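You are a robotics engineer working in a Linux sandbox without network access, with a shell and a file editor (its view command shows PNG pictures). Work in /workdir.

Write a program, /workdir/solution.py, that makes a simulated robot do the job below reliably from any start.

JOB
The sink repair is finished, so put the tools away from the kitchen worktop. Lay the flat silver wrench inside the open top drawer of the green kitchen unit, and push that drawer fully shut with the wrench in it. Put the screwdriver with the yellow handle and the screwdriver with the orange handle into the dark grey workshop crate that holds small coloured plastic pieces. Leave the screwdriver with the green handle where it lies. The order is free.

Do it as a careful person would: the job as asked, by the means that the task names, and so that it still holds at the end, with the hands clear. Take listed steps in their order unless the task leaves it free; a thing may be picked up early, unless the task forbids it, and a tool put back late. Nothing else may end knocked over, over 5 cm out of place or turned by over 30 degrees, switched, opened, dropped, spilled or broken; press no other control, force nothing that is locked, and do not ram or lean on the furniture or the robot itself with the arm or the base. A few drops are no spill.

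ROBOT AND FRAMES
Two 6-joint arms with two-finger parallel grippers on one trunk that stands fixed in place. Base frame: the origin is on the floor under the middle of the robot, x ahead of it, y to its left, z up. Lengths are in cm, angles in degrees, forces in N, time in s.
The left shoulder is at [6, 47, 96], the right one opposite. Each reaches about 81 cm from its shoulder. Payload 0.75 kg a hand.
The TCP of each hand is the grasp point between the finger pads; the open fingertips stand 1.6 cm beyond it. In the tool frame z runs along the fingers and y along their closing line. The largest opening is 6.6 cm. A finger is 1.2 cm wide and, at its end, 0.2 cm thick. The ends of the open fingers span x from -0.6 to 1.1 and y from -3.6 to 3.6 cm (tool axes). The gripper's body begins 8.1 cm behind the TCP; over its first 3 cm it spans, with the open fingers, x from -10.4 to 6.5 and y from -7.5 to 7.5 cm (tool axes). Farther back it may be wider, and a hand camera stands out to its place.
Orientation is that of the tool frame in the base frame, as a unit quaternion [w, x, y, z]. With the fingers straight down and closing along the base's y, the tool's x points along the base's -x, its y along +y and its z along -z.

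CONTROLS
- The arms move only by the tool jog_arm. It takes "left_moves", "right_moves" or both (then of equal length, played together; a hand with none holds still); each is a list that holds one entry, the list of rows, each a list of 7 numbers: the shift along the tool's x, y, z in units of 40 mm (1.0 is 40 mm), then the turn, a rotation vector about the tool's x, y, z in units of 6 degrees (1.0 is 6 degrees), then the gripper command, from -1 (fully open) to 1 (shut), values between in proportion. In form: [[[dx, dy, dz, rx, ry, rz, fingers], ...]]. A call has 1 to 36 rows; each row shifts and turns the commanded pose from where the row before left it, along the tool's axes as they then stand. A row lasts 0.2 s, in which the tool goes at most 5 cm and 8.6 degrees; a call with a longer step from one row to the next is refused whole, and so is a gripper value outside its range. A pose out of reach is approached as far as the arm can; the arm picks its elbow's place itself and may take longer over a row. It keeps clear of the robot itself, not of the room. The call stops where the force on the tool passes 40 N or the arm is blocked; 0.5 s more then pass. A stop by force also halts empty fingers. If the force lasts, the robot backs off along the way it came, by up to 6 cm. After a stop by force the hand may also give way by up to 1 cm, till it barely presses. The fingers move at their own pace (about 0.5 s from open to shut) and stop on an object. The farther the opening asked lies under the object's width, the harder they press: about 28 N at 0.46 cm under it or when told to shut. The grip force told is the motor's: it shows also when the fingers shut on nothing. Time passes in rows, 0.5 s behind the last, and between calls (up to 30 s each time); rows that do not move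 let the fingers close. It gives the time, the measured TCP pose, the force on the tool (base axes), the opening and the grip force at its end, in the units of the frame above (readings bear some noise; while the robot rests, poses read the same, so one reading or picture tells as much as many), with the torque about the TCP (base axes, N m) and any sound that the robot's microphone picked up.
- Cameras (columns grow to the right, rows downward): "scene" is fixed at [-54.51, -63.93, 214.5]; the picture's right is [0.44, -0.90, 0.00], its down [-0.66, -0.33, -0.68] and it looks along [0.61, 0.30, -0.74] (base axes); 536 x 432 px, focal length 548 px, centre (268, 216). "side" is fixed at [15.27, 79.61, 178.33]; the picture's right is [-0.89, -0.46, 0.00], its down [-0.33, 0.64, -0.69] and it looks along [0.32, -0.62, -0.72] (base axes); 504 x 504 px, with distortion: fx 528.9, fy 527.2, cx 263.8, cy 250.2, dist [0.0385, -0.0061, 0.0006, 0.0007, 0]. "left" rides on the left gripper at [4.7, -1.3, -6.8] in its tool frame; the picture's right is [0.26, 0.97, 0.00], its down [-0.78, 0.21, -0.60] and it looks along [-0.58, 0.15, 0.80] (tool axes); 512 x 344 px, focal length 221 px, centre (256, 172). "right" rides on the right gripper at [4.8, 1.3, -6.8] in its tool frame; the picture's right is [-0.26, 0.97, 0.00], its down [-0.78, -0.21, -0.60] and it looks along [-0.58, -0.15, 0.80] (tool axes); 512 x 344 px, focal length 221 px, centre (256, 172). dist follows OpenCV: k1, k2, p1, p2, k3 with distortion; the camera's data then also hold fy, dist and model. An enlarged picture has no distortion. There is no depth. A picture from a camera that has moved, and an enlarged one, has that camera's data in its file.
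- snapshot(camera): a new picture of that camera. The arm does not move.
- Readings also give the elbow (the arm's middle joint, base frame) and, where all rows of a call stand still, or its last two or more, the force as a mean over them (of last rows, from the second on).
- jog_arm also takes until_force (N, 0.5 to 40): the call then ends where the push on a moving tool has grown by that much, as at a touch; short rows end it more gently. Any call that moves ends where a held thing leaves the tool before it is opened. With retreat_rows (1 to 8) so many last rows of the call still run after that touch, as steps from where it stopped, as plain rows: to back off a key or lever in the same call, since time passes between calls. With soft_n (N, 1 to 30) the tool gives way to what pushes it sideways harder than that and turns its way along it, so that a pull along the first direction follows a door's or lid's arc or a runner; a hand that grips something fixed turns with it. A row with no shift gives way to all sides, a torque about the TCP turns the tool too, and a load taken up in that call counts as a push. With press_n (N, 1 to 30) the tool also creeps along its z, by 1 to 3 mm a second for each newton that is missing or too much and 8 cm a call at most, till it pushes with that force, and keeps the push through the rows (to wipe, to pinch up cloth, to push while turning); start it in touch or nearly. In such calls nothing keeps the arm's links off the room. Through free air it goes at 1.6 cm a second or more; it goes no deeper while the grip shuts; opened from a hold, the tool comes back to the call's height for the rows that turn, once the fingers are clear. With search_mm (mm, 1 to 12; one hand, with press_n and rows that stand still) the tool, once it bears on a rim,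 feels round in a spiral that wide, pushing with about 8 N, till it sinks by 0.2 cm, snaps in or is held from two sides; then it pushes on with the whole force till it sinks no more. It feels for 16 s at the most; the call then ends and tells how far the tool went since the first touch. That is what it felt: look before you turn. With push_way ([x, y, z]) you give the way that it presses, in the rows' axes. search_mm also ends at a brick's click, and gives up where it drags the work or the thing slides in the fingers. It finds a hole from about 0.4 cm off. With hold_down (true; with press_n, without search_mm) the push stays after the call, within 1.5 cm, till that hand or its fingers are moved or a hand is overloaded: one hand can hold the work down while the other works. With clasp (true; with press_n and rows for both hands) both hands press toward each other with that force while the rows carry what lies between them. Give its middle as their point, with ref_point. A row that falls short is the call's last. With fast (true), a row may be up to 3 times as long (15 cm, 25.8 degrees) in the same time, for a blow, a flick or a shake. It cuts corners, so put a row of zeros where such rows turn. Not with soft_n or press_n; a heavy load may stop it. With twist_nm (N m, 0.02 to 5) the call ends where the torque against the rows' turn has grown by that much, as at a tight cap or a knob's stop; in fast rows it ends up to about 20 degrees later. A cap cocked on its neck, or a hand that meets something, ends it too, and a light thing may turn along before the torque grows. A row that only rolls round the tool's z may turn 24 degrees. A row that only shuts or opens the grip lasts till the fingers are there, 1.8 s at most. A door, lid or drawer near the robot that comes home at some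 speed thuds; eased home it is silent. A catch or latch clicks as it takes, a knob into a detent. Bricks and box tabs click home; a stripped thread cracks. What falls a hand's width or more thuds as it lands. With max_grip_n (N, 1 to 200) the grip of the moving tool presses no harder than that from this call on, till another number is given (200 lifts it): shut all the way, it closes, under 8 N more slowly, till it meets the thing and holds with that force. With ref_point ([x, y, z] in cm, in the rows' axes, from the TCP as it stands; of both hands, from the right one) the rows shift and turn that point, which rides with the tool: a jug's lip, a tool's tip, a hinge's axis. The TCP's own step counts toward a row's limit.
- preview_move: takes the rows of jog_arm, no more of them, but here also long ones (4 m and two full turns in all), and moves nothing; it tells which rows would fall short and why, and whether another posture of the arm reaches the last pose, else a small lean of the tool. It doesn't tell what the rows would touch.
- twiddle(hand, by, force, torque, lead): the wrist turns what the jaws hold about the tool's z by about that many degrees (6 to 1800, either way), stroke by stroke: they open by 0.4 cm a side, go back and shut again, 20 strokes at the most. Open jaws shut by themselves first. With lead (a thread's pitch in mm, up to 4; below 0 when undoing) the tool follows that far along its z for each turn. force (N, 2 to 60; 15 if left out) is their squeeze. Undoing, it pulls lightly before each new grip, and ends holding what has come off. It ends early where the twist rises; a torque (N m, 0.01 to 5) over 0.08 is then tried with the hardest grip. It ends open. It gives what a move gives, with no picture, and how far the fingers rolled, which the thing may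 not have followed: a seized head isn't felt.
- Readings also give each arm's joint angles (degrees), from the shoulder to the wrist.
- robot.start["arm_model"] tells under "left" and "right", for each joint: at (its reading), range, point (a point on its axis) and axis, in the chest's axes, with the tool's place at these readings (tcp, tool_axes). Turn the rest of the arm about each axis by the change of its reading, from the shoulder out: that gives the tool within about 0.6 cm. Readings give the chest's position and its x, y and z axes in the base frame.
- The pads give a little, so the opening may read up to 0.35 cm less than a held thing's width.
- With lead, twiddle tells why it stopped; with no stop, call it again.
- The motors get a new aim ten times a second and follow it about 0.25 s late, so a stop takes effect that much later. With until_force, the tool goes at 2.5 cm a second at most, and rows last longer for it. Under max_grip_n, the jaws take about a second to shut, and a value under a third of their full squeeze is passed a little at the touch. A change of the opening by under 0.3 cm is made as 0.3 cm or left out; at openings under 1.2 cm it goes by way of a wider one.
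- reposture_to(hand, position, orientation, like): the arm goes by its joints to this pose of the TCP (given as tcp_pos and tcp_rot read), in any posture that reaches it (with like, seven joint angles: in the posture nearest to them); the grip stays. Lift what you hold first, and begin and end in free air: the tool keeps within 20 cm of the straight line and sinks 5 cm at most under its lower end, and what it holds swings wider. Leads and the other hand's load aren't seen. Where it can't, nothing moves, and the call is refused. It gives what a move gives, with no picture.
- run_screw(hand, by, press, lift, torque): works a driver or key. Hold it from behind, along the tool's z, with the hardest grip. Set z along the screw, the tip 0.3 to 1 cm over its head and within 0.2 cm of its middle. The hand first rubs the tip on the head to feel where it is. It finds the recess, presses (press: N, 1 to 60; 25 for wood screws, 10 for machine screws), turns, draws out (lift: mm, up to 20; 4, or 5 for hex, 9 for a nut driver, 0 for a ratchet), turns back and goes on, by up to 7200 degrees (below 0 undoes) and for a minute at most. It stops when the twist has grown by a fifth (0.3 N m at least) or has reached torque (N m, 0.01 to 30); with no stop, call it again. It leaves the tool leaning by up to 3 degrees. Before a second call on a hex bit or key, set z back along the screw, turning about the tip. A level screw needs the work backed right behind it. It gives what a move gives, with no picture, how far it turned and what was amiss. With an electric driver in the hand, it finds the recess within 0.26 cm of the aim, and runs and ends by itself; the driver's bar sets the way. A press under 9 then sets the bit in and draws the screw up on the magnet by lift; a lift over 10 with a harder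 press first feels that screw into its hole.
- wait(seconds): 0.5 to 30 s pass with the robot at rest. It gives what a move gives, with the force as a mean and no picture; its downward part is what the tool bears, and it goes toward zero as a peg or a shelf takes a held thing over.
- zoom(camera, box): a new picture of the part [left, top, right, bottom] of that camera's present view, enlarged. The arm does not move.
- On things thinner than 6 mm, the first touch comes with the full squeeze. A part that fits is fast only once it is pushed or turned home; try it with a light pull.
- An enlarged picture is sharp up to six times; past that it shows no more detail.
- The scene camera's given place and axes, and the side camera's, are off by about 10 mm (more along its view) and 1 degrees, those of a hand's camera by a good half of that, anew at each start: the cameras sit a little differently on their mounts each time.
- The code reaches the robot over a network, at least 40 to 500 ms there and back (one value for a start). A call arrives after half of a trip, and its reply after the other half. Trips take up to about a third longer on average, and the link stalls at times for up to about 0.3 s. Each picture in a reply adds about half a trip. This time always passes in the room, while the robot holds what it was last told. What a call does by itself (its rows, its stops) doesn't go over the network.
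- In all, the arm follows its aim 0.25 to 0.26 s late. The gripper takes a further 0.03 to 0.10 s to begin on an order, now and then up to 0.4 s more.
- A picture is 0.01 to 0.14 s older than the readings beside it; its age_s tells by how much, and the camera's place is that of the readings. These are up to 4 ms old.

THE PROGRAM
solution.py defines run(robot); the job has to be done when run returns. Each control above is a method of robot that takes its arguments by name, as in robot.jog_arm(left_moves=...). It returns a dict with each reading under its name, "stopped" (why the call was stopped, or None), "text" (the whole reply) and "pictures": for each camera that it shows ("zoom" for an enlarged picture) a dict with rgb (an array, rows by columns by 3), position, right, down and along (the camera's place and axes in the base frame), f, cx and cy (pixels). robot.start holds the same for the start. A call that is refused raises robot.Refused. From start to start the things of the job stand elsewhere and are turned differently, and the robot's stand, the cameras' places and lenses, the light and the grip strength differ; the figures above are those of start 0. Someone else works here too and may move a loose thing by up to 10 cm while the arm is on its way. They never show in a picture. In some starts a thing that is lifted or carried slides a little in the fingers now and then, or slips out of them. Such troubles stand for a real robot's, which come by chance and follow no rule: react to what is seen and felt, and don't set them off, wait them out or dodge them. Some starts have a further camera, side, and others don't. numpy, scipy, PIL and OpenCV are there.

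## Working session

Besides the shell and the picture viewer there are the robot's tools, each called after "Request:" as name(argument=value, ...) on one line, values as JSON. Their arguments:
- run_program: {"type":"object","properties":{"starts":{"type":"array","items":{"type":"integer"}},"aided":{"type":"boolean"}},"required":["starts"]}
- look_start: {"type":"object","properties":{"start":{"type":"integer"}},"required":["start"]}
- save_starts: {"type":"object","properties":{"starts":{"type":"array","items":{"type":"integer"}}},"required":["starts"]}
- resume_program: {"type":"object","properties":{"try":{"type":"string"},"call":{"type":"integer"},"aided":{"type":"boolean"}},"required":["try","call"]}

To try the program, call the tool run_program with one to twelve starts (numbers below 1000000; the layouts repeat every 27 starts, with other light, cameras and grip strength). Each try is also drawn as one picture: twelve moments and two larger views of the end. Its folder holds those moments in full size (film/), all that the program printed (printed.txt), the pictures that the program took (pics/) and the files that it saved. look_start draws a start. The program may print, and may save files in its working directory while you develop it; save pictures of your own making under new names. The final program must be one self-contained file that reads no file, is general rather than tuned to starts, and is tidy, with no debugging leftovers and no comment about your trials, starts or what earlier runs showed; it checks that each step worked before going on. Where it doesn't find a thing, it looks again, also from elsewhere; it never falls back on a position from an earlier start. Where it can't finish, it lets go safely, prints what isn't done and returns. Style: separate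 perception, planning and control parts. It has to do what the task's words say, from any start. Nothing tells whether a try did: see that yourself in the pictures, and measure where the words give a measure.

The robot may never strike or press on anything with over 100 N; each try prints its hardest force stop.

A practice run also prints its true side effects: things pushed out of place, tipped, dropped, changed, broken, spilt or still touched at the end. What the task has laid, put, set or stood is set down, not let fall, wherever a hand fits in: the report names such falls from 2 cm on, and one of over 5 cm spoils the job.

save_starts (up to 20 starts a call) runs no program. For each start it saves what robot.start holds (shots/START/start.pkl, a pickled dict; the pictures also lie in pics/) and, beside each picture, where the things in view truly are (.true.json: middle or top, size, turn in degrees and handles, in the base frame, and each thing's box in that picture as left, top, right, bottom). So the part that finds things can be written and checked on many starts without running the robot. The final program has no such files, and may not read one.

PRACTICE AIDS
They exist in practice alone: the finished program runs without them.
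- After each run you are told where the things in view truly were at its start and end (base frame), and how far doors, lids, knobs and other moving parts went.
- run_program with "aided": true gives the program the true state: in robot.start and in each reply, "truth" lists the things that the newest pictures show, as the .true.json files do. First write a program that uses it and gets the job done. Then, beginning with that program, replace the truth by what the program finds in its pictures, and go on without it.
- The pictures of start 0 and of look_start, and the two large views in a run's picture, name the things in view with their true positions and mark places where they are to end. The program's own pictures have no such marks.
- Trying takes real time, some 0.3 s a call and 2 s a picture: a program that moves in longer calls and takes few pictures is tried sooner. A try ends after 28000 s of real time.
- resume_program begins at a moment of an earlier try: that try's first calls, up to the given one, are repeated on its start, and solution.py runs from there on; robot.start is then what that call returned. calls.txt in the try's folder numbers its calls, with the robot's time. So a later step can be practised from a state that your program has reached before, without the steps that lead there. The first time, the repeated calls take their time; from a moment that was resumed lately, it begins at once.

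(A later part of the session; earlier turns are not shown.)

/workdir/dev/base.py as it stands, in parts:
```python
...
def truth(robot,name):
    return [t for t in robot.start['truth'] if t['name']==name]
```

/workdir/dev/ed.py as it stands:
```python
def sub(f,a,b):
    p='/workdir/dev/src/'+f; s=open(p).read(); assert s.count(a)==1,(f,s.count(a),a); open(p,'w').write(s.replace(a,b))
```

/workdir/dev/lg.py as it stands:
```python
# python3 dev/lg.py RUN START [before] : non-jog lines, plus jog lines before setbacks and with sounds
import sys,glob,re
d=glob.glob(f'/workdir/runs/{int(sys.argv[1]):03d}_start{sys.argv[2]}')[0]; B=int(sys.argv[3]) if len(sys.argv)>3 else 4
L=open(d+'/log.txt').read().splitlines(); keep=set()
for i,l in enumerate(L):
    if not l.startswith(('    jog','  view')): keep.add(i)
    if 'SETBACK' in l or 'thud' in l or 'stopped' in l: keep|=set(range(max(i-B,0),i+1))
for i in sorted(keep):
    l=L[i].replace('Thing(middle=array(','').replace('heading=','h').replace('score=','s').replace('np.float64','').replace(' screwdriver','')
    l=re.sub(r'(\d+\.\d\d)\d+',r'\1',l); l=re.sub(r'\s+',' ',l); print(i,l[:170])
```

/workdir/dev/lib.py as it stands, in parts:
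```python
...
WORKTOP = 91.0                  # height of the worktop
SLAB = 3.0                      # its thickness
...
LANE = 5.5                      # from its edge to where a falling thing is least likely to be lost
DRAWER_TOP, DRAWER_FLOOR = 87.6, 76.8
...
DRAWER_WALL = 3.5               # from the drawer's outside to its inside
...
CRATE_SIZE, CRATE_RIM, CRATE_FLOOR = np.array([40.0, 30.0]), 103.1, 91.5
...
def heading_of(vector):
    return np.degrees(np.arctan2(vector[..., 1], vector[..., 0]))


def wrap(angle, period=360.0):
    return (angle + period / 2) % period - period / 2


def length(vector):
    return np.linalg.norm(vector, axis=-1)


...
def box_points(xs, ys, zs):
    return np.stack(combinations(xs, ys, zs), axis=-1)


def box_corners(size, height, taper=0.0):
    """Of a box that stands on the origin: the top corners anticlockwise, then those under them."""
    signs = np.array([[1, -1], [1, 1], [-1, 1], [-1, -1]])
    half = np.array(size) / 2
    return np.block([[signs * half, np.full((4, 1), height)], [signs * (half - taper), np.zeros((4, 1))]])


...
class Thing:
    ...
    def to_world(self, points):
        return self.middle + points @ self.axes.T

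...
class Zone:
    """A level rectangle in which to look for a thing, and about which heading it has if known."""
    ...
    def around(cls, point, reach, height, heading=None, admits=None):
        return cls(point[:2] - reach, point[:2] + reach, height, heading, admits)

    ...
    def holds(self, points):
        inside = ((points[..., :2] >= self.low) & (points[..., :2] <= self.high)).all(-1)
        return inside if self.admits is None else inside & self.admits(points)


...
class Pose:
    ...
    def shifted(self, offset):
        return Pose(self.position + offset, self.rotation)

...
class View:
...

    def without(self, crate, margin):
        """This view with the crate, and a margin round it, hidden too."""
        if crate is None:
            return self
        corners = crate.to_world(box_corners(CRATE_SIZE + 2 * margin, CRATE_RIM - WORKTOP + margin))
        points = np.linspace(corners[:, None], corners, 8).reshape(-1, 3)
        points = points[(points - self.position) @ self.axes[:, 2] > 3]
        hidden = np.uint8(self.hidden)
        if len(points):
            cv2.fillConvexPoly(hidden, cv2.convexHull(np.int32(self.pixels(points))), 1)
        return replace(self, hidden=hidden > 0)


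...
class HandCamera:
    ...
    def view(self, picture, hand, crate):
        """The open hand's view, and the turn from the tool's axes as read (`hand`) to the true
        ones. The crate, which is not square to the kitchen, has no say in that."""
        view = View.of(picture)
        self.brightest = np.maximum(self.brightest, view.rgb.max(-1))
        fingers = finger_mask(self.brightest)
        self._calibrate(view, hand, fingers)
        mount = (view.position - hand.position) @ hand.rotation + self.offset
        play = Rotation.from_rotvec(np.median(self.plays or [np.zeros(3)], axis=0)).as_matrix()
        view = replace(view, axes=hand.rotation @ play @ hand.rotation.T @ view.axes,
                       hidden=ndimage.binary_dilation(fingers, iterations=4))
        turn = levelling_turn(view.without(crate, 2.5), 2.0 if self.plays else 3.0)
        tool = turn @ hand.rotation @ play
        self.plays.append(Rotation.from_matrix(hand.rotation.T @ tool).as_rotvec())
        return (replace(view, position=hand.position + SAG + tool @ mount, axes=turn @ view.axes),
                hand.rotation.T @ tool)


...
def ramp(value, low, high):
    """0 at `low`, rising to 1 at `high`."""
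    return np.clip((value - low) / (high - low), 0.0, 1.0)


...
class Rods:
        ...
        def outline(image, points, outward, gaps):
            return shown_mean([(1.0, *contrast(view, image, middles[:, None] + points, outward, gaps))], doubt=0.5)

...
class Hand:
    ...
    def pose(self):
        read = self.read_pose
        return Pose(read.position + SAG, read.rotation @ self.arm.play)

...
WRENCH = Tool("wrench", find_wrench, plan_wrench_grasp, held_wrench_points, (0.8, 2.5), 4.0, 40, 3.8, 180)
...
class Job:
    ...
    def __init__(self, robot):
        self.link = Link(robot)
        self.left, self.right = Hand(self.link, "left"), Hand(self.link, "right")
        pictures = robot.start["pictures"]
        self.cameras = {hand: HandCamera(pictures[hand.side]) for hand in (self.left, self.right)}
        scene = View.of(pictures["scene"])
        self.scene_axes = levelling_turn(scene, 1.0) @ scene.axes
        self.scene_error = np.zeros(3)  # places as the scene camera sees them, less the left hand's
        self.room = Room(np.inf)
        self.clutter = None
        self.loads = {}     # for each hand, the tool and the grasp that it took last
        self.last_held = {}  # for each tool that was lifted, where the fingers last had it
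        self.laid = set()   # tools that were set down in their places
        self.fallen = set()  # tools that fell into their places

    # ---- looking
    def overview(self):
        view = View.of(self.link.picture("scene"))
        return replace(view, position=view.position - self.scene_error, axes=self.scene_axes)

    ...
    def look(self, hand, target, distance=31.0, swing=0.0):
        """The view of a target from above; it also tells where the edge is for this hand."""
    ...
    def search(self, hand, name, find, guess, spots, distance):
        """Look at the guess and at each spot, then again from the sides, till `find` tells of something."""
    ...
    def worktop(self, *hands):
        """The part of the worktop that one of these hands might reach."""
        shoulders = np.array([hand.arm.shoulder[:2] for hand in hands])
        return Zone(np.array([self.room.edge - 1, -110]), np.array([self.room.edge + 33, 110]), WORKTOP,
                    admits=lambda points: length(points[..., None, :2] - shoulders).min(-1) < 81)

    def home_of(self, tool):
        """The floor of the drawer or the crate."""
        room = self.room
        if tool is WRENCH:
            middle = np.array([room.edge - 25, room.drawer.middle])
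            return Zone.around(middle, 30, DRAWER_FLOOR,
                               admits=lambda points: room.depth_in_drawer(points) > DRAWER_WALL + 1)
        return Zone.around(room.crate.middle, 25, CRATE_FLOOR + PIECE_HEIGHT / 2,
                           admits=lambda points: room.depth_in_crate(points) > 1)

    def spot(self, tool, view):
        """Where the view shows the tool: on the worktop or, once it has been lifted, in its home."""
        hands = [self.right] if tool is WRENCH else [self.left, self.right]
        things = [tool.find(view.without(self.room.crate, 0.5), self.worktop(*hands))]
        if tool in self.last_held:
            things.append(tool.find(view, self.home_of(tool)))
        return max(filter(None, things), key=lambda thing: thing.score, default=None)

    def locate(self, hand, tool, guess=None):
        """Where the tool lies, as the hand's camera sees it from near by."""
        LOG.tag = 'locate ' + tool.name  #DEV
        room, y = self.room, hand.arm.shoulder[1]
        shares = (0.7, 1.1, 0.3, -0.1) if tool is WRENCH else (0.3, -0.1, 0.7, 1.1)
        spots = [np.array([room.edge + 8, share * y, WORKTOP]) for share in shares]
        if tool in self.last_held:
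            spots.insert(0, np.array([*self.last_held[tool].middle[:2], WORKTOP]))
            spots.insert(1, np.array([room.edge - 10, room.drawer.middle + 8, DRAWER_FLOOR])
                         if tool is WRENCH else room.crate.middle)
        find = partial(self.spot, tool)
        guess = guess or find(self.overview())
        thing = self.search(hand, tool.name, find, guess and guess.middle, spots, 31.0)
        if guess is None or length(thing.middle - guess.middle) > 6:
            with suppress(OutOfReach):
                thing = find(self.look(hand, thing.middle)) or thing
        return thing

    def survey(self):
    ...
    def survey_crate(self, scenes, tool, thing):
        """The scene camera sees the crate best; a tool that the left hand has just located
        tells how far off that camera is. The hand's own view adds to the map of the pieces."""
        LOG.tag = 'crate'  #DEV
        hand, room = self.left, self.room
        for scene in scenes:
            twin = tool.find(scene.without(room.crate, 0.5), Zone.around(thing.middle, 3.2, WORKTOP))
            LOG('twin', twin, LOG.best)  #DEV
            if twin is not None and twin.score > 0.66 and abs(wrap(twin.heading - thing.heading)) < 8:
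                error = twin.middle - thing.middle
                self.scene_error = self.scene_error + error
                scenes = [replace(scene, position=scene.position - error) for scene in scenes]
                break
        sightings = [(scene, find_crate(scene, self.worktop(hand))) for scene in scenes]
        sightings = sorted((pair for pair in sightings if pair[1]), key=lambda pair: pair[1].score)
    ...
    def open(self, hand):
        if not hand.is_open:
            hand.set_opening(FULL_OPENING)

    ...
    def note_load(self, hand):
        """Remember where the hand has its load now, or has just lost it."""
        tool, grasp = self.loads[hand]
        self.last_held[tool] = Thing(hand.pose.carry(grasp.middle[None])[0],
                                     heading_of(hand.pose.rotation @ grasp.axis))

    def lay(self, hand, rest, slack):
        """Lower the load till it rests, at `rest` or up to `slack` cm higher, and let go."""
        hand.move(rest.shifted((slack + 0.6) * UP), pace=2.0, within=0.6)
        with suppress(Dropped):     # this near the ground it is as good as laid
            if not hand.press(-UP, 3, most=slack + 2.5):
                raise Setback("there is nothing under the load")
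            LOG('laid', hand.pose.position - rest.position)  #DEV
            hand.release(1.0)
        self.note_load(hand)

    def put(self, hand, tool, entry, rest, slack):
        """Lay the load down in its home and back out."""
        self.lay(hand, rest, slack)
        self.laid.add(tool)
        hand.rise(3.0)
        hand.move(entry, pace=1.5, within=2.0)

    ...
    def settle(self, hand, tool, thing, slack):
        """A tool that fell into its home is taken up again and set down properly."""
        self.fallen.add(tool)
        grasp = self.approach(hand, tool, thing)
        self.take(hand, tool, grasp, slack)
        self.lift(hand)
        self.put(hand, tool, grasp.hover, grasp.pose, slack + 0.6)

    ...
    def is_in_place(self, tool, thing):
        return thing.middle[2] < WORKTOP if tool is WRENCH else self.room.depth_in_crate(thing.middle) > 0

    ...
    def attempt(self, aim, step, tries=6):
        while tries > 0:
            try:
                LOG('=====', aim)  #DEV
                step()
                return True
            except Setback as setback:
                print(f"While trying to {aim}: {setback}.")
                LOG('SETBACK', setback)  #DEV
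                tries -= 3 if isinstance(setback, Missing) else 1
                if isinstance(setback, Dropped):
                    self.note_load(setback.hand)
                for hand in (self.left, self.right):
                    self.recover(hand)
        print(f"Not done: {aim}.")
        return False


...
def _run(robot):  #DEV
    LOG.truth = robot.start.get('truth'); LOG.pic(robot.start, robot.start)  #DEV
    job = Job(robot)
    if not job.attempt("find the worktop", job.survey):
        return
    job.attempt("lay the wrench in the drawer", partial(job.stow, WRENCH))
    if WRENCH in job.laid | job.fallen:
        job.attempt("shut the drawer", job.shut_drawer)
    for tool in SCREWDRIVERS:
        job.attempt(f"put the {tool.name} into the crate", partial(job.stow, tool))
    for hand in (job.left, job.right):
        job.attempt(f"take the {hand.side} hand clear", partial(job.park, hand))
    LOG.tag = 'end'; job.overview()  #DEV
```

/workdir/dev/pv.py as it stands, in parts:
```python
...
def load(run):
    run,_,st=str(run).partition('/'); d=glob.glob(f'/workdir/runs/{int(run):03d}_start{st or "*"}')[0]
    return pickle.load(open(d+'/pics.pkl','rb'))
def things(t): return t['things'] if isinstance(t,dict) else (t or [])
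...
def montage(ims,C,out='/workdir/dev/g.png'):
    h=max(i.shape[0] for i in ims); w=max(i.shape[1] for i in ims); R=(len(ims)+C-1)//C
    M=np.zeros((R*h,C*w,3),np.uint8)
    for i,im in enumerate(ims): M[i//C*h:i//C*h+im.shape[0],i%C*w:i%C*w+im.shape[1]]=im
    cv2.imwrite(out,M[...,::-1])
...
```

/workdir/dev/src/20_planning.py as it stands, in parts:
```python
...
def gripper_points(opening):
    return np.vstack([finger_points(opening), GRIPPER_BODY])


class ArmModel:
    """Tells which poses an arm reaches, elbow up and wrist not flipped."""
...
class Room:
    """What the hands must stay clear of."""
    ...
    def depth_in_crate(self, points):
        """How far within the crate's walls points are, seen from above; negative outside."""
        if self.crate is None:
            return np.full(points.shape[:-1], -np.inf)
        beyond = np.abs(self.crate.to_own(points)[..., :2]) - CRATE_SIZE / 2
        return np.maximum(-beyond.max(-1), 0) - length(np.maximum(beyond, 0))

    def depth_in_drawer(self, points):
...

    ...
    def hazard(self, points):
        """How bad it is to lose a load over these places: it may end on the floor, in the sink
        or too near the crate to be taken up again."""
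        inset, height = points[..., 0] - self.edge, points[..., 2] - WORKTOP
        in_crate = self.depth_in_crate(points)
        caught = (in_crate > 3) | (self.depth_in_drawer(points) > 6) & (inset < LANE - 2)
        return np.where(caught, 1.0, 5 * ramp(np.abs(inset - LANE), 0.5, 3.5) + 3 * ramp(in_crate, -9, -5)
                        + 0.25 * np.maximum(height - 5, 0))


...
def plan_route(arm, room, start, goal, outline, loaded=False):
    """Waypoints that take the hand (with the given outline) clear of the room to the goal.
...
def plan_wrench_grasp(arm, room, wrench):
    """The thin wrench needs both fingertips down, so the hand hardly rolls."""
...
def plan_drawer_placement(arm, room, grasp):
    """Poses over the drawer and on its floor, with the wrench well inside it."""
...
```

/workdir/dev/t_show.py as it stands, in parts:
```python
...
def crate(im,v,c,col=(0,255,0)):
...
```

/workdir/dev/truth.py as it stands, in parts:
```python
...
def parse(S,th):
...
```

```bash
cd /workdir; python3 dev/lg.py 24 70 4 | cut -c1-190 | sed -n '3,28p'; echo; for s in 101; do grep -n -B8 -A4 "^laid" runs/024_start$s/log.txt | sed -n '14,27p;42,56p' | cut -c1-130;  grep "^check\|^crate pl" runs/024_start$s/log.txt | cut -c1-250; done
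```

```text
8 ===== lay the wrench in the drawer
11 search open drawer [ 37.6 -60. 87.6] Drawer(front=(28.18), middle=(-73.22)) 0.81
12 drawer Drawer(front=(28.18), middle=(-73.22))
15 search wrench [ 64.25 -36.78 91.3 ] [ 64.19, -36.9 , 91.3 ]), h(-34.24), s(0.84)) 0.84
16 grasp wrench [ 64.19, -36.9 , 91.3 ]), h(-34.24), s(0.84)) pitch 18.00 skew 0.00 cost 0.76 [ 63.81 -36.64 92.71]
19 hover saw [ 62.93, -36.41, 91.3 ]), h(-34.29), s(0.80)) [-1.31 -0.3 0. ] 0.80
20 drawer placement 3.83 -90 [ 43.84 -65.23 0. ] 4.66
29 touch [ 0.26 0.11 -0.48]
32 grip 1.29
33  jog 32.90 r 2 {'max_grip_n': 40} [64.01, -36.92, 92.62] F [8.7, 1.5, 14.7] w 1.29 g33 res 3.9 
34  jog 34.30 r 4 [63.87, -36.88, 95.31] F [-26.8, -7.3, -6.4] w 1.29 g33 res 2.8 
35  jog 35.30 r 2 [64.0, -36.86, 95.98] F [-23.6, -5.2, -7.0] w 1.29 g33 res 2.6 
36 carry [ 61.5 -36.86 96.58] [ 61.5 -48.02 96.58] [ 61.5 -48.02 96.71] [ 43.84 -64.77 96.71]
37  jog 40.30 r 22 [50.57, -58.57, 96.04] F [-10.9, 1.0, -4.2] w 0.00 g22 res 11.6 ['heard: thud', 'stopped in row 19 (right hand): the held thing left the tool; the command
38 SETBACK it slipped out of the fingers
39 ===== lay the wrench in the drawer
43 search wrench [ 50.54 -59.01 91. ] None 0.54
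46 search wrench [ 46. -65.23 76.8 ] None 0.64
49 search wrench [ 64. -32.9 91. ] None 0.34
53 search wrench [ 64. -51.7 91. ] None 0.56
56  view 13 locate wrench right play [ 2.14 -0.37 -0.14] mount [ 3.74 1.5 -6.82]
57 search wrench [ 64. -14.1 91. ] [ 81.63, -21.94, 91.3 ]), h(3.74), s(0.70)) 0.00
58  jog 65.00 r 5 [61.48, -28.64, 108.32] F [-19.3, -4.5, -7.6] w 6.58 g0 res 4.3 
59  view 14 locate wrench right play [ 2.47 -1.04 -0.76] mount [ 3.77 1.5 -6.8 ]
60 SETBACK the wrench is out of reach
61 ===== lay the wrench in the drawer

--
124-    jog 153.80 l 2  [72.0, 40.04, 110.71] F [-21.5, 0.4, -11.0] w 2.18 g8 res 3.3 
125-    jog 156.20 l 7  [72.23, 40.29, 98.17] F [-29.9, 1.5, -6.5] w 2.18 g8 res 2.5 
126-    jog 157.20 l 2  [72.34, 40.29, 97.64] F [7.2, -0.2, 6.9] w 2.18 g8 res 2.5 
127-    jog 158.00 l 1  [72.08, 40.16, 96.87] F [-4.0, 1.5, 2.3] w 2.18 g8 res 2.7 
128-    jog 159.30 l 3 {'press_n': 3} [72.0, 40.14, 96.08] F [8.4, -0.4, 5.5] w 2.18 g8 res 2.9 
129-    jog 160.50 l 3 {'press_n': 3} [72.18, 40.24, 95.74] F [17.0, 0.2, 10.4] w 2.18 g8 res 3.1 
130-    jog 161.80 l 3 {'press_n': 3} [72.19, 40.23, 95.73] F [23.2, -0.8, 12.3] w 2.18 g8 res 3.0 
131-    jog 163.00 l 3 {'press_n': 3} [72.19, 40.21, 95.73] F [5.5, -1.1, 5.4] w 2.18 g8 res 3.0 
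132:laid [0.12 0.08 1.72]
133-    jog 164.50 l 1  [72.21, 40.2, 95.86] F [19.6, -1.3, 5.4] w 3.18 g0 res 3.0 
134-    jog 165.60 l 2  [72.2, 40.2, 95.83] F [16.7, -0.2, 4.1] w 3.18 g0 res 3.0 
135-    jog 167.10 l 4  [71.33, 40.15, 95.99] F [-11.4, 1.3, -7.9] w 3.18 g0 res 2.8 
136-    jog 168.50 l 4  [71.6, 40.13, 98.12] F [12.0, -0.6, -4.0] w 3.18 g0 res 2.6 
--
215-    jog 268.30 l 7  [70.8, 46.61, 97.54] F [-27.8, 3.9, -7.0] w 2.31 g8 res 3.8 
216-    jog 269.60 l 3 {'press_n': 3} [70.99, 46.62, 97.36] F [6.9, -0.3, 8.0] w 2.31 g9 res 3.8 
217-    jog 270.80 l 3 {'press_n': 3} [70.99, 46.59, 96.59] F [5.2, 0.5, 5.7] w 2.31 g9 res 4.0 
218-    jog 272.00 l 3 {'press_n': 3} [71.05, 46.6, 95.9] F [6.4, -0.7, 6.9] w 2.31 g9 res 4.2 
219-    jog 273.30 l 3 {'press_n': 3} [71.07, 46.66, 95.73] F [12.5, -0.7, 8.1] w 2.30 g7 res 4.3 
220-    jog 274.50 l 3 {'press_n': 3} [71.08, 46.65, 95.65] F [11.8, -1.0, 8.0] w 2.30 g6 res 4.3 
221-    jog 275.70 l 3 {'press_n': 3} [71.1, 46.64, 95.61] F [9.9, -1.6, 8.2] w 2.24 g6 res 4.3 
222-    jog 277.00 l 3 {'press_n': 3} [71.11, 46.64, 95.56] F [9.6, -0.8, 9.4] w 2.24 g6 res 4.4 
223:laid [0.53 0.26 1.03]
224-    jog 278.60 l 1  [71.11, 46.74, 95.67] F [-11.4, 1.6, -2.4] w 3.23 g0 res 4.3 
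225-    jog 279.70 l 2  [71.11, 46.73, 95.69] F [-11.0, 1.8, -1.8] w 3.25 g0 res 4.3 
226-    jog 281.10 l 4  [70.81, 46.62, 96.92] F [-21.8, 2.2, -6.4] w 3.25 g0 res 3.8 
227-    jog 282.50 l 3  [71.16, 46.54, 98.34] F [-7.6, 1.1, -4.8] w 3.25 g0 res 3.3 
check Thing(middle=array([ 48.33, -65.77,  77.22]), heading=np.float64(-90.10797612027285), score=1.0) Thing(middle=array([ 48.09, -65.85,  77.1 ]), heading=np.float64(-89.78558513761683), score=np.float64(0.8717873831775701)) 0.87
crate placement 11.56 [ 72.07  40.13 110.32] [72.07 40.13 93.61] 3.19 3.49
check Thing(middle=array([72.69, 40.07, 94.87]), heading=np.float64(-15.35592613419816), score=1.0) Thing(middle=array([71.33, 41.33, 93.78]), heading=np.float64(-13.423190850998168), score=np.float64(0.6066962456771111)) 0.61
crate placement 11.89 [ 70.58  46.38 109.09] [70.58 46.38 94.13] 3.14 4.81
check Thing(middle=array([73.79, 47.39, 94.25]), heading=np.float64(11.334624713140524), score=1.0) Thing(middle=array([72.67, 46.97, 93.78]), heading=np.float64(16.157993748162852), score=np.float64(0.6814162494146335)) 0.68
```

```bash
cd /workdir && cat > dev/chk.py <<'EOF'
# python3 dev/chk.py RUN TAG [starts]: montage of the pictures with this tag
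import sys,glob,pickle,numpy as np,cv2
sys.path.insert(0,'/workdir/dev'); import pv
ims=[]
for d in sorted(glob.glob(f'/workdir/runs/{int(sys.argv[1]):03d}_start*')):
    st=d.split('start')[1]
    if len(sys.argv)>3 and st not in sys.argv[3:]: continue
    P,V=pickle.load(open(d+'/pics.pkl','rb'))
    for i,p in enumerate(P):
        if p[0].startswith(sys.argv[2]):
            im=list(p[1].values())[0]['rgb'].copy(); cv2.putText(im,f'{st}:{i} {p[0]}',(3,14),0,0.5,(0,255,255),1); ims.append(im)
pv.montage(ims[:9],min(3,len(ims)))
EOF
rm -f dev/g.png; python3 dev/chk.py 24 check 101 74
```

```text
(no output)
```

View /workdir/dev/g.png

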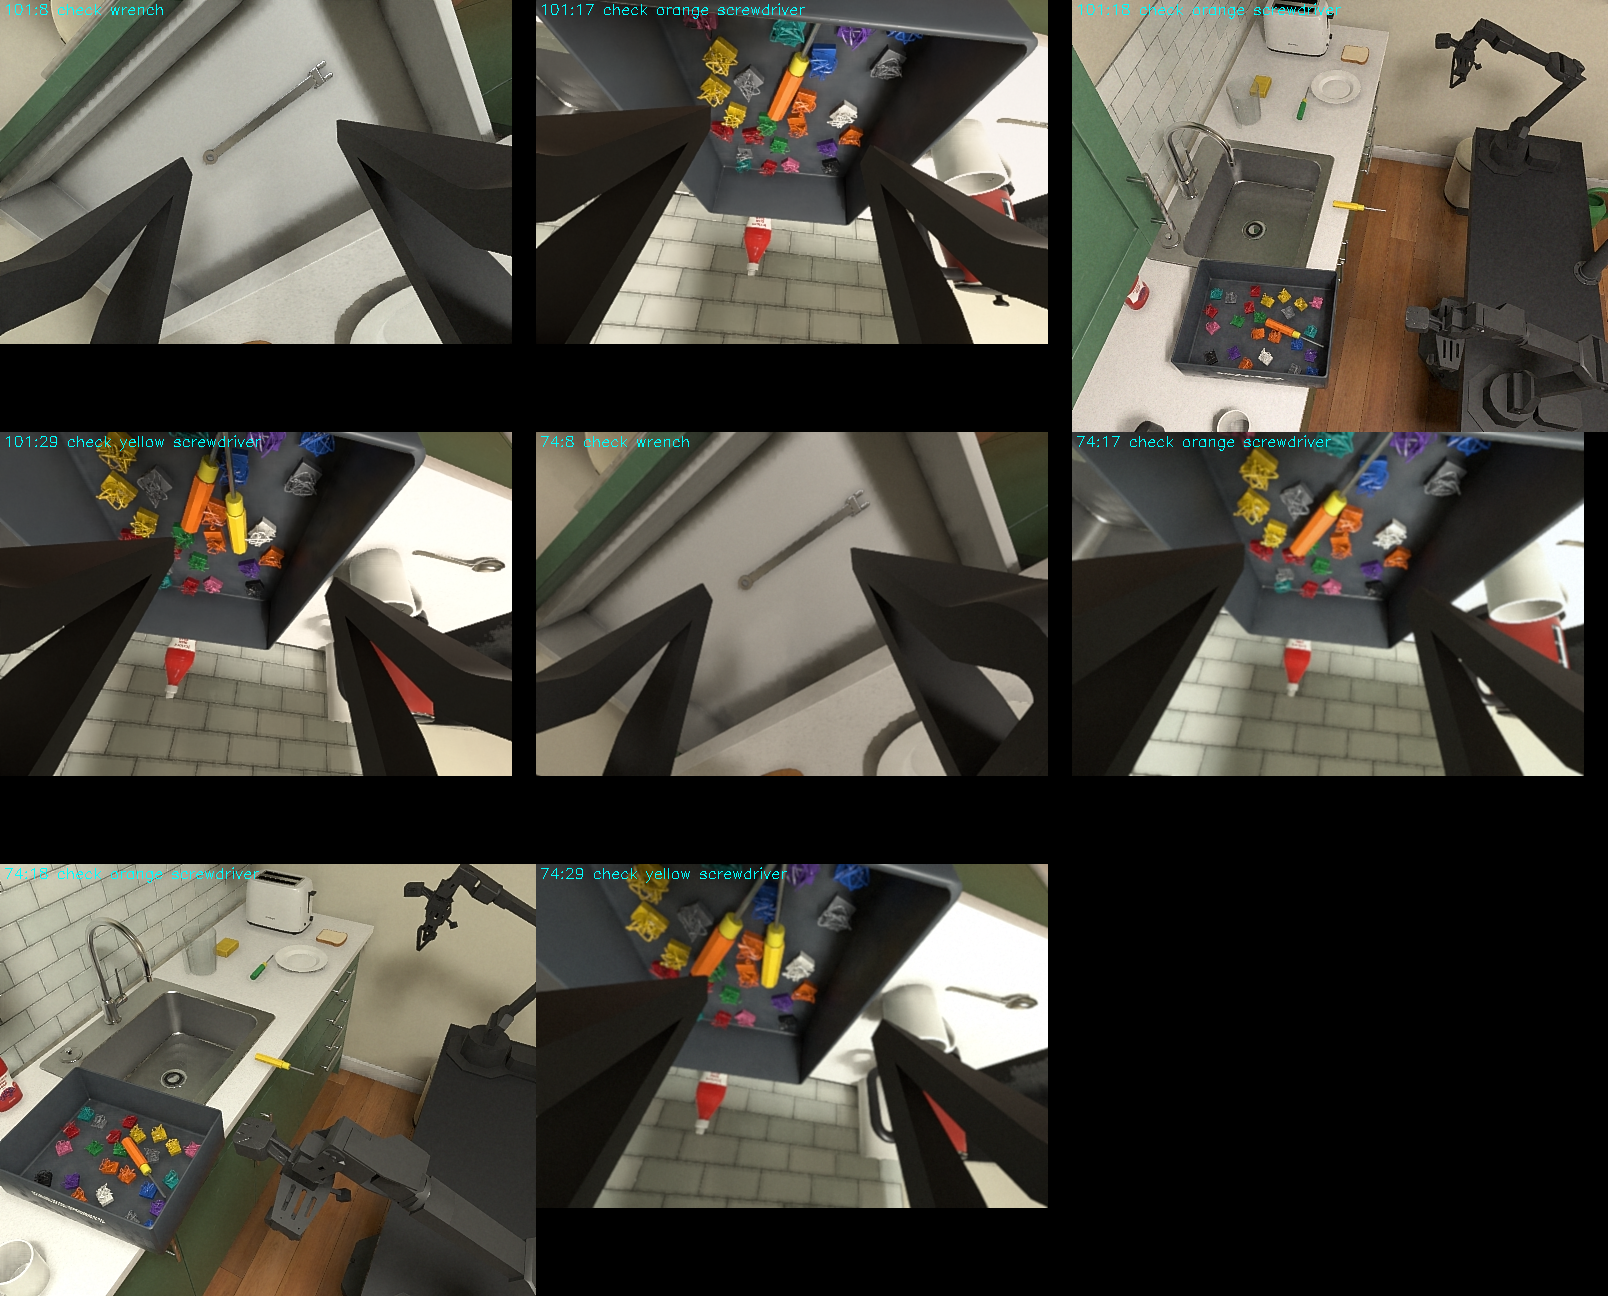

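```bash
cd /workdir && python3 dev/lg.py 24 70 0 | cut -c1-150 | sed -n '/^61 /,/shut the/p' | head -24; rm -f dev/g.png; python3 dev/pv.py 24/70:8,9,10,13,14,16
```

```text
61 ===== lay the wrench in the drawer
65 search wrench [ 50.54 -59.01 91. ] None 0.52
69 search wrench [ 45.8 -65.23 76.8 ] [ 60.86, -73.3 , 77.1 ]), h(-88.81), s(0.71)) 0.72
72 SETBACK the wrench is out of reach
73 ===== lay the wrench in the drawer
77 search wrench [ 50.54 -59.01 91. ] None 0.58
81 search wrench [ 46. -65.23 76.8 ] None 0.60
84 search wrench [ 64. -32.9 91. ] None 0.38
88 search wrench [ 64. -51.7 91. ] None 0.56
92 search wrench [ 64. -14.1 91. ] None 0.00
95 search wrench [64. 4.7 91. ] None 0.00
99 search wrench [ 50.54 -59.01 91. ] [ 60.37, -63.9 , 77.1 ]), h(86.18), s(0.65)) 0.65
102 SETBACK the wrench is out of reach
103 ===== lay the wrench in the drawer
107 search wrench [ 50.54 -59.01 91. ] None 0.55
111 search wrench [ 45.8 -65.23 76.8 ] [ 60.99, -72.09, 77.1 ]), h(-88.17), s(0.72)) 0.72
114 SETBACK the wrench is out of reach
115 ===== lay the wrench in the drawer
119 search wrench [ 50.54 -59.01 91. ] None 0.57
123 search wrench [ 46. -65.23 76.8 ] [ 60.9 , -72.37, 77.1 ]), h(-87.96), s(0.70)) 0.71
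126 SETBACK the wrench is out of reach
127 ===== shut the drawer
```

View /workdir/dev/g.png

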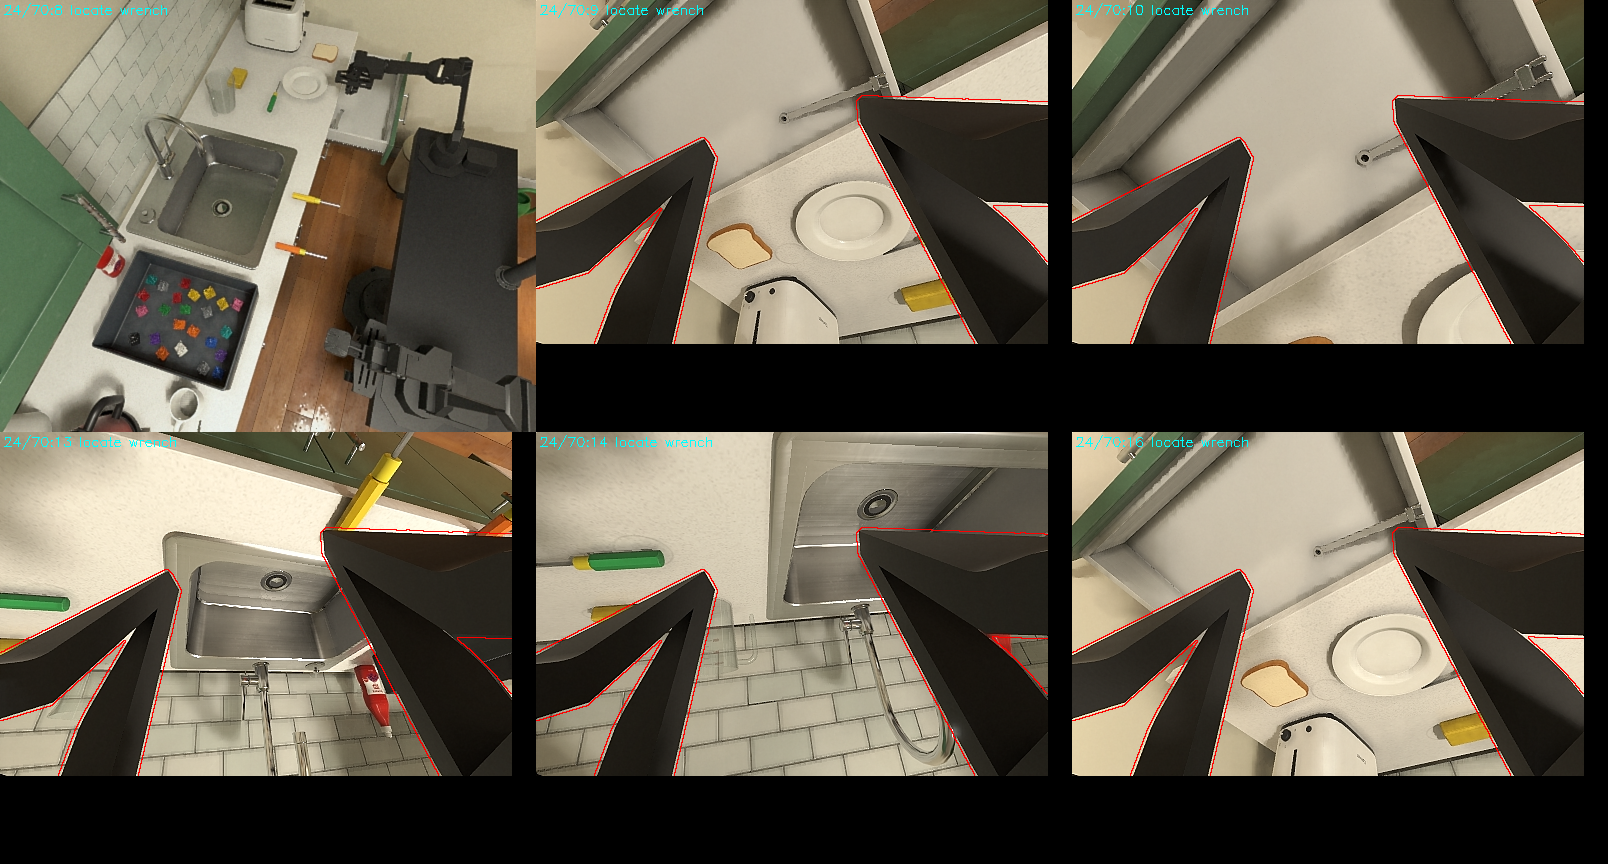

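```bash
cd /workdir && python3 - <<'EOF'
import sys; sys.path.insert(0,'/workdir/dev'); from ed import sub
sub('10_views.py','''    def without(self, crate, margin):
        """This view with the crate, and a margin round it, hidden too."""
        if crate is None:
            return self
        corners = crate.to_world(box_corners(CRATE_SIZE + 2 * margin, CRATE_RIM - WORKTOP + margin))
        points = np.linspace(corners[:, None], corners, 8).reshape(-1, 3)
''','''    def without_crate(self, crate, margin):
        if crate is None:
            return self
        return self.without(crate.to_world(box_corners(CRATE_SIZE + 2 * margin, CRATE_RIM - WORKTOP + margin)))

    def without(self, corners):
        """This view with the box that has these corners hidden too."""
        points = np.linspace(corners[:, None], corners, 16).reshape(-1, 3)
''')
sub('10_views.py','view.without(crate, 2.5)','view.without_crate(crate, 2.5)')
sub('40_job.py','scene.without(room.crate, 0.5)','scene.without_crate(room.crate, 0.5)')
sub('40_job.py','''        hands = [self.right] if tool is WRENCH else [self.left, self.right]
        things = [tool.find(view.without(self.room.crate, 0.5), self.worktop(*hands))]
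        if tool in self.last_held:
            things.append(tool.find(view, self.home_of(tool)))
''','''        room = self.room
        hands = [self.right] if tool is WRENCH else [self.left, self.right]
        things = [tool.find(view.without_crate(room.crate, 0.5), self.worktop(*hands))]
        if tool in self.last_held:
            if tool is WRENCH:
                view = view.without(box_points([room.edge - 1, room.edge + 40], [-130, 0], [WORKTOP - SLAB, WORKTOP]))
            things.append(tool.find(view, self.home_of(tool)))
''')
sub('40_job.py','''        find = partial(self.spot, tool)
        guess = guess or find(self.overview())
        thing = self.search(hand, tool.name, find, guess and guess.middle, spots, 31.0)
        if guess is None or length(thing.middle - guess.middle) > 6:
            with suppress(OutOfReach):
                thing = find(self.look(hand, thing.middle)) or thing
        return thing
''','''        guess = guess or self.spot(tool, self.overview())

        def agree(first, second):
            return first is not None and second is not None and length(first.middle - second.middle) < 6

        def find(view):
            thing = self.spot(tool, view)
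            if thing is None or agree(thing, guess):
                return thing
            again = self.spot(tool, self.look(hand, thing.middle, swing=12))
            return again if agree(again, thing) else None

        thing = self.search(hand, tool.name, find, guess and guess.middle, spots, 31.0)
        if self.is_in_place(tool, thing):
            self.in_place.add(tool)
        else:
            self.in_place.discard(tool)
        return thing
''')
sub('40_job.py','''        self.laid = set()   # tools that were set down in their places
        self.fallen = set()  # tools that fell into their places
''','''        self.in_place = set()   # tools that were last seen in their places, or lost right over them
        self.laid = set()       # those of them that were set down there
''')
sub('40_job.py','''        self.laid.add(tool)
''','''        self.laid.add(tool)
        self.in_place.add(tool)
''')
sub('40_job.py','''        self.fallen.add(tool)
''','')
sub('40_job.py','''    def lay(self''','''    def note_loss(self, hand):
        tool, _ = self.loads[hand]
        self.note_load(hand)
        if self.home_of(tool).holds(self.last_held[tool].middle):
            self.in_place.add(tool)

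    def lay(self''')
sub('40_job.py','self.note_load(setback.hand)','self.note_loss(setback.hand)')
sub('40_job.py','''            middle = np.array([room.edge - 25, room.drawer.middle])
            return Zone.around(middle, 30, DRAWER_FLOOR,''','''            middle = np.array([room.edge - 28, room.drawer.middle])
            return Zone.around(middle, 30, DRAWER_FLOOR,''')
sub('40_job.py','tries -= 3 if isinstance(setback, Missing) else 1','tries -= 3 if isinstance(setback, Missing) else 2 if isinstance(setback, OutOfReach) else 1')
sub('40_job.py','if WRENCH in job.laid | job.fallen:','if WRENCH in job.in_place:')
sub('20_planning.py','''        """How bad it is to lose a load over these places: it may end on the floor, in the sink
        or too near the crate to be taken up again."""
        inset, height = points[..., 0] - self.edge, points[..., 2] - WORKTOP
        in_crate = self.depth_in_crate(points)
        caught = (in_crate > 3) | (self.depth_in_drawer(points) > 6) & (inset < LANE - 2)
        return np.where(caught, 1.0, 5 * ramp(np.abs(inset - LANE), 0.5, 3.5) + 3 * ramp(in_crate, -9, -5)
                        + 0.25 * np.maximum(height - 5, 0))''','''        """How bad it is to lose a load over these places: it may end on the floor, in the sink
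        or too near a wall to be taken up again."""
        inset, height = points[..., 0] - self.edge, points[..., 2] - WORKTOP
        in_crate, in_drawer = self.depth_in_crate(points), self.depth_in_drawer(points)
        return np.select(
            [in_crate > 3, (in_drawer > DRAWER_WALL) & (inset < LANE - 2)],
            [1.0, 1 + 4 * ramp(in_drawer, 16, 10)],
            5 * ramp(np.abs(inset - LANE), 0.5, 3.5) + 3 * ramp(in_crate, -9, -5) + 0.25 * np.maximum(height - 5, 0))''')
EOF
grep -n "\.without(" dev/*.py | head; python3 dev/build.py dev/lib.py; cat > /tmp/t.py <<'EOF'
import sys,pickle,numpy as np
sys.path.insert(0,'/workdir/dev'); import truth, lib as S
np.set_printoptions(precision=0,suppress=True)
for n in (0,1,2,4,7,8,16,19,23,25):
    st=pickle.load(open(f'shots/{n}/start.pkl','rb')); o=truth.parse(S,truth.things(n))
    R=S.ArmModel(st['arm_model']['right'],np.array(st['chest position'])); room=S.Room(o['edge']+.7,o['crate'],o['drawer'])
    g=S.plan_wrench_grasp(R,room,o['wrench']); top,rest=S.plan_drawer_placement(R,room,g); s=g.pose.shifted(3.8*S.UP)
    r=S.plan_route(R,room,s,top,np.vstack([S.gripper_points(1.3),S.WRENCH.outline(g)]),True); off=np.array([room.edge,room.drawer.middle+30,91])
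    print(n,*[(p.position-off,int(S.wrap(S.heading_of(p.rotation@g.axis),180))) for p in [s]+r])
EOF
python3 /tmp/t.py | sed 's/array//g'; grep -h "hover saw\|^watch" runs/0{09,10,23,24}_*/log.txt | grep -o "None\|watch\|\[[-0-9. ]*\] [0-9.]*$" | awk '/None|watch/{print;next}{gsub(/[\[\]]/," "); if ($1>2||$1<-2||$2>1.2||$2<-1.2) print}'
```

```text
dev/lib.py:347:        turn = levelling_turn(view.without(crate, 2.5), 2.0 if self.plays else 3.0)
dev/lib.py:1402:        things = [tool.find(view.without(self.room.crate, 0.5), self.worktop(*hands))]
dev/lib.py:1467:            twin = tool.find(scene.without(room.crate, 0.5), Zone.around(thing.middle, 3.2, WORKTOP))
dev/t_sd.py:11:            f=S.find_screwdriver(v.without(c),S.Zone(np.array([room.edge-1,-60]),np.array([room.edge+33,90]),91.),col); out+=' || %s out %.0f,%.0f %.2f in'%(col[0],*f.middle[:2],f.score)
1804 lines
0 (([10., 12.,  6.]), 9) (([ 6., 12.,  7.]), 9) (([  6., -18.,   7.]), 9) (([  6., -18.,   7.]), 9) (([-11., -18.,   6.]), -59)
1 (([6., 5., 6.]), 70) (([6., 5., 7.]), 70) (([  6., -14.,   7.]), 62) (([  6., -14.,   7.]), 60) (([-11., -18.,   6.]), 60)
2 (([ 7., -2.,  6.]), 24) (([ 6., -2.,  7.]), 24) (([  6., -15.,   7.]), 24) (([  6., -15.,   7.]), 24) (([-11., -19.,   6.]), 60)
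4 (([11.,  4.,  6.]), 65) (([6., 4., 7.]), 65) (([  6., -14.,   7.]), 61) (([  6., -14.,   7.]), 60) (([-11., -18.,   6.]), 60)
7 (([24., 10.,  5.]), -10) (([ 6., 10.,  6.]), -10) (([  6., -17.,   6.]), -10) (([  6., -17.,   6.]), -10) (([-12., -24.,   6.]), -90)
8 (([8., 7., 5.]), -31) (([6., 7., 6.]), -31) (([  6., -18.,   6.]), -31) (([  6., -18.,   6.]), -31) (([-12., -18.,   6.]), -59)
16 (([8., 7., 6.]), -35) (([6., 7., 7.]), -35) (([  6., -16.,   7.]), -35) (([  6., -16.,   7.]), -35) (([-12., -22.,   6.]), -89)
19 (([14.,  3.,  5.]), -34) (([6., 3., 6.]), -34) (([  6., -14.,   6.]), -34) (([  6., -14.,   6.]), -34) (([-12., -25.,   6.]), -90)
23 (([11.,  9.,  5.]), -2) (([6., 9., 6.]), -2) (([  6., -15.,   6.]), -2) (([  6., -15.,   6.]), -2) (([-12., -21.,   6.]), -90)
25 (([9., 7., 5.]), 0) (([6., 7., 6.]), 0) (([  6., -16.,   6.]), 0) (([  6., -16.,   6.]), 0) (([-12., -21.,   6.]), -89)
watch
watch
 2.45 0.03 0.    0.93
 -2.04  0.63  0.    0.69
 3.19 0.21 0.    0.70
 -2.13  0.49  0.    0.64
 -2.21  0.89  0.    0.77
 2.07 0.22 0.    0.87
 -3.61 -0.36  0.    0.50
 -3.39 -0.26  0.    0.51
 2.82 0.25 0.    0.81
 2.14 0.28 0.    0.87
 3.41 0.99 0.    0.63
 2.39 1.02 0.    0.68
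watch
watch
watch
```

```bash
cd /workdir && ls dev/src && wc -l dev/src/*.py && cat dev/build.py && python3 dev/build.py && python3 dev/build.py dev/lib.py && python3 -c "import ast;ast.parse(open('solution.py').read());print('ok')"
```

```text
00_head.py
01_devlog.py
10_views.py
12_finders.py
20_planning.py
30_control.py
40_job.py
  183 dev/src/00_head.py
   19 dev/src/01_devlog.py
  151 dev/src/10_views.py
  274 dev/src/12_finders.py
  516 dev/src/20_planning.py
  160 dev/src/30_control.py
  501 dev/src/40_job.py
 1804 total
import sys,glob,re
final='final' in sys.argv; aided='aided' in sys.argv
out=''
for f in sorted(glob.glob('/workdir/dev/src/*.py')):
    if ('aided' in f and not aided) or (final and 'devlog' in f): continue
    t=open(f).read()
    if final: t=''.join(l for l in t.splitlines(True) if not l.rstrip().endswith('#DEV'))
    out+=t
open(sys.argv[-1] if sys.argv[-1].endswith('.py') and len(sys.argv)>1 else '/workdir/solution.py','w').write(out)
compile(out,'solution.py','exec'); print(len(out.splitlines()),'lines')
1804 lines
1804 lines
ok
```

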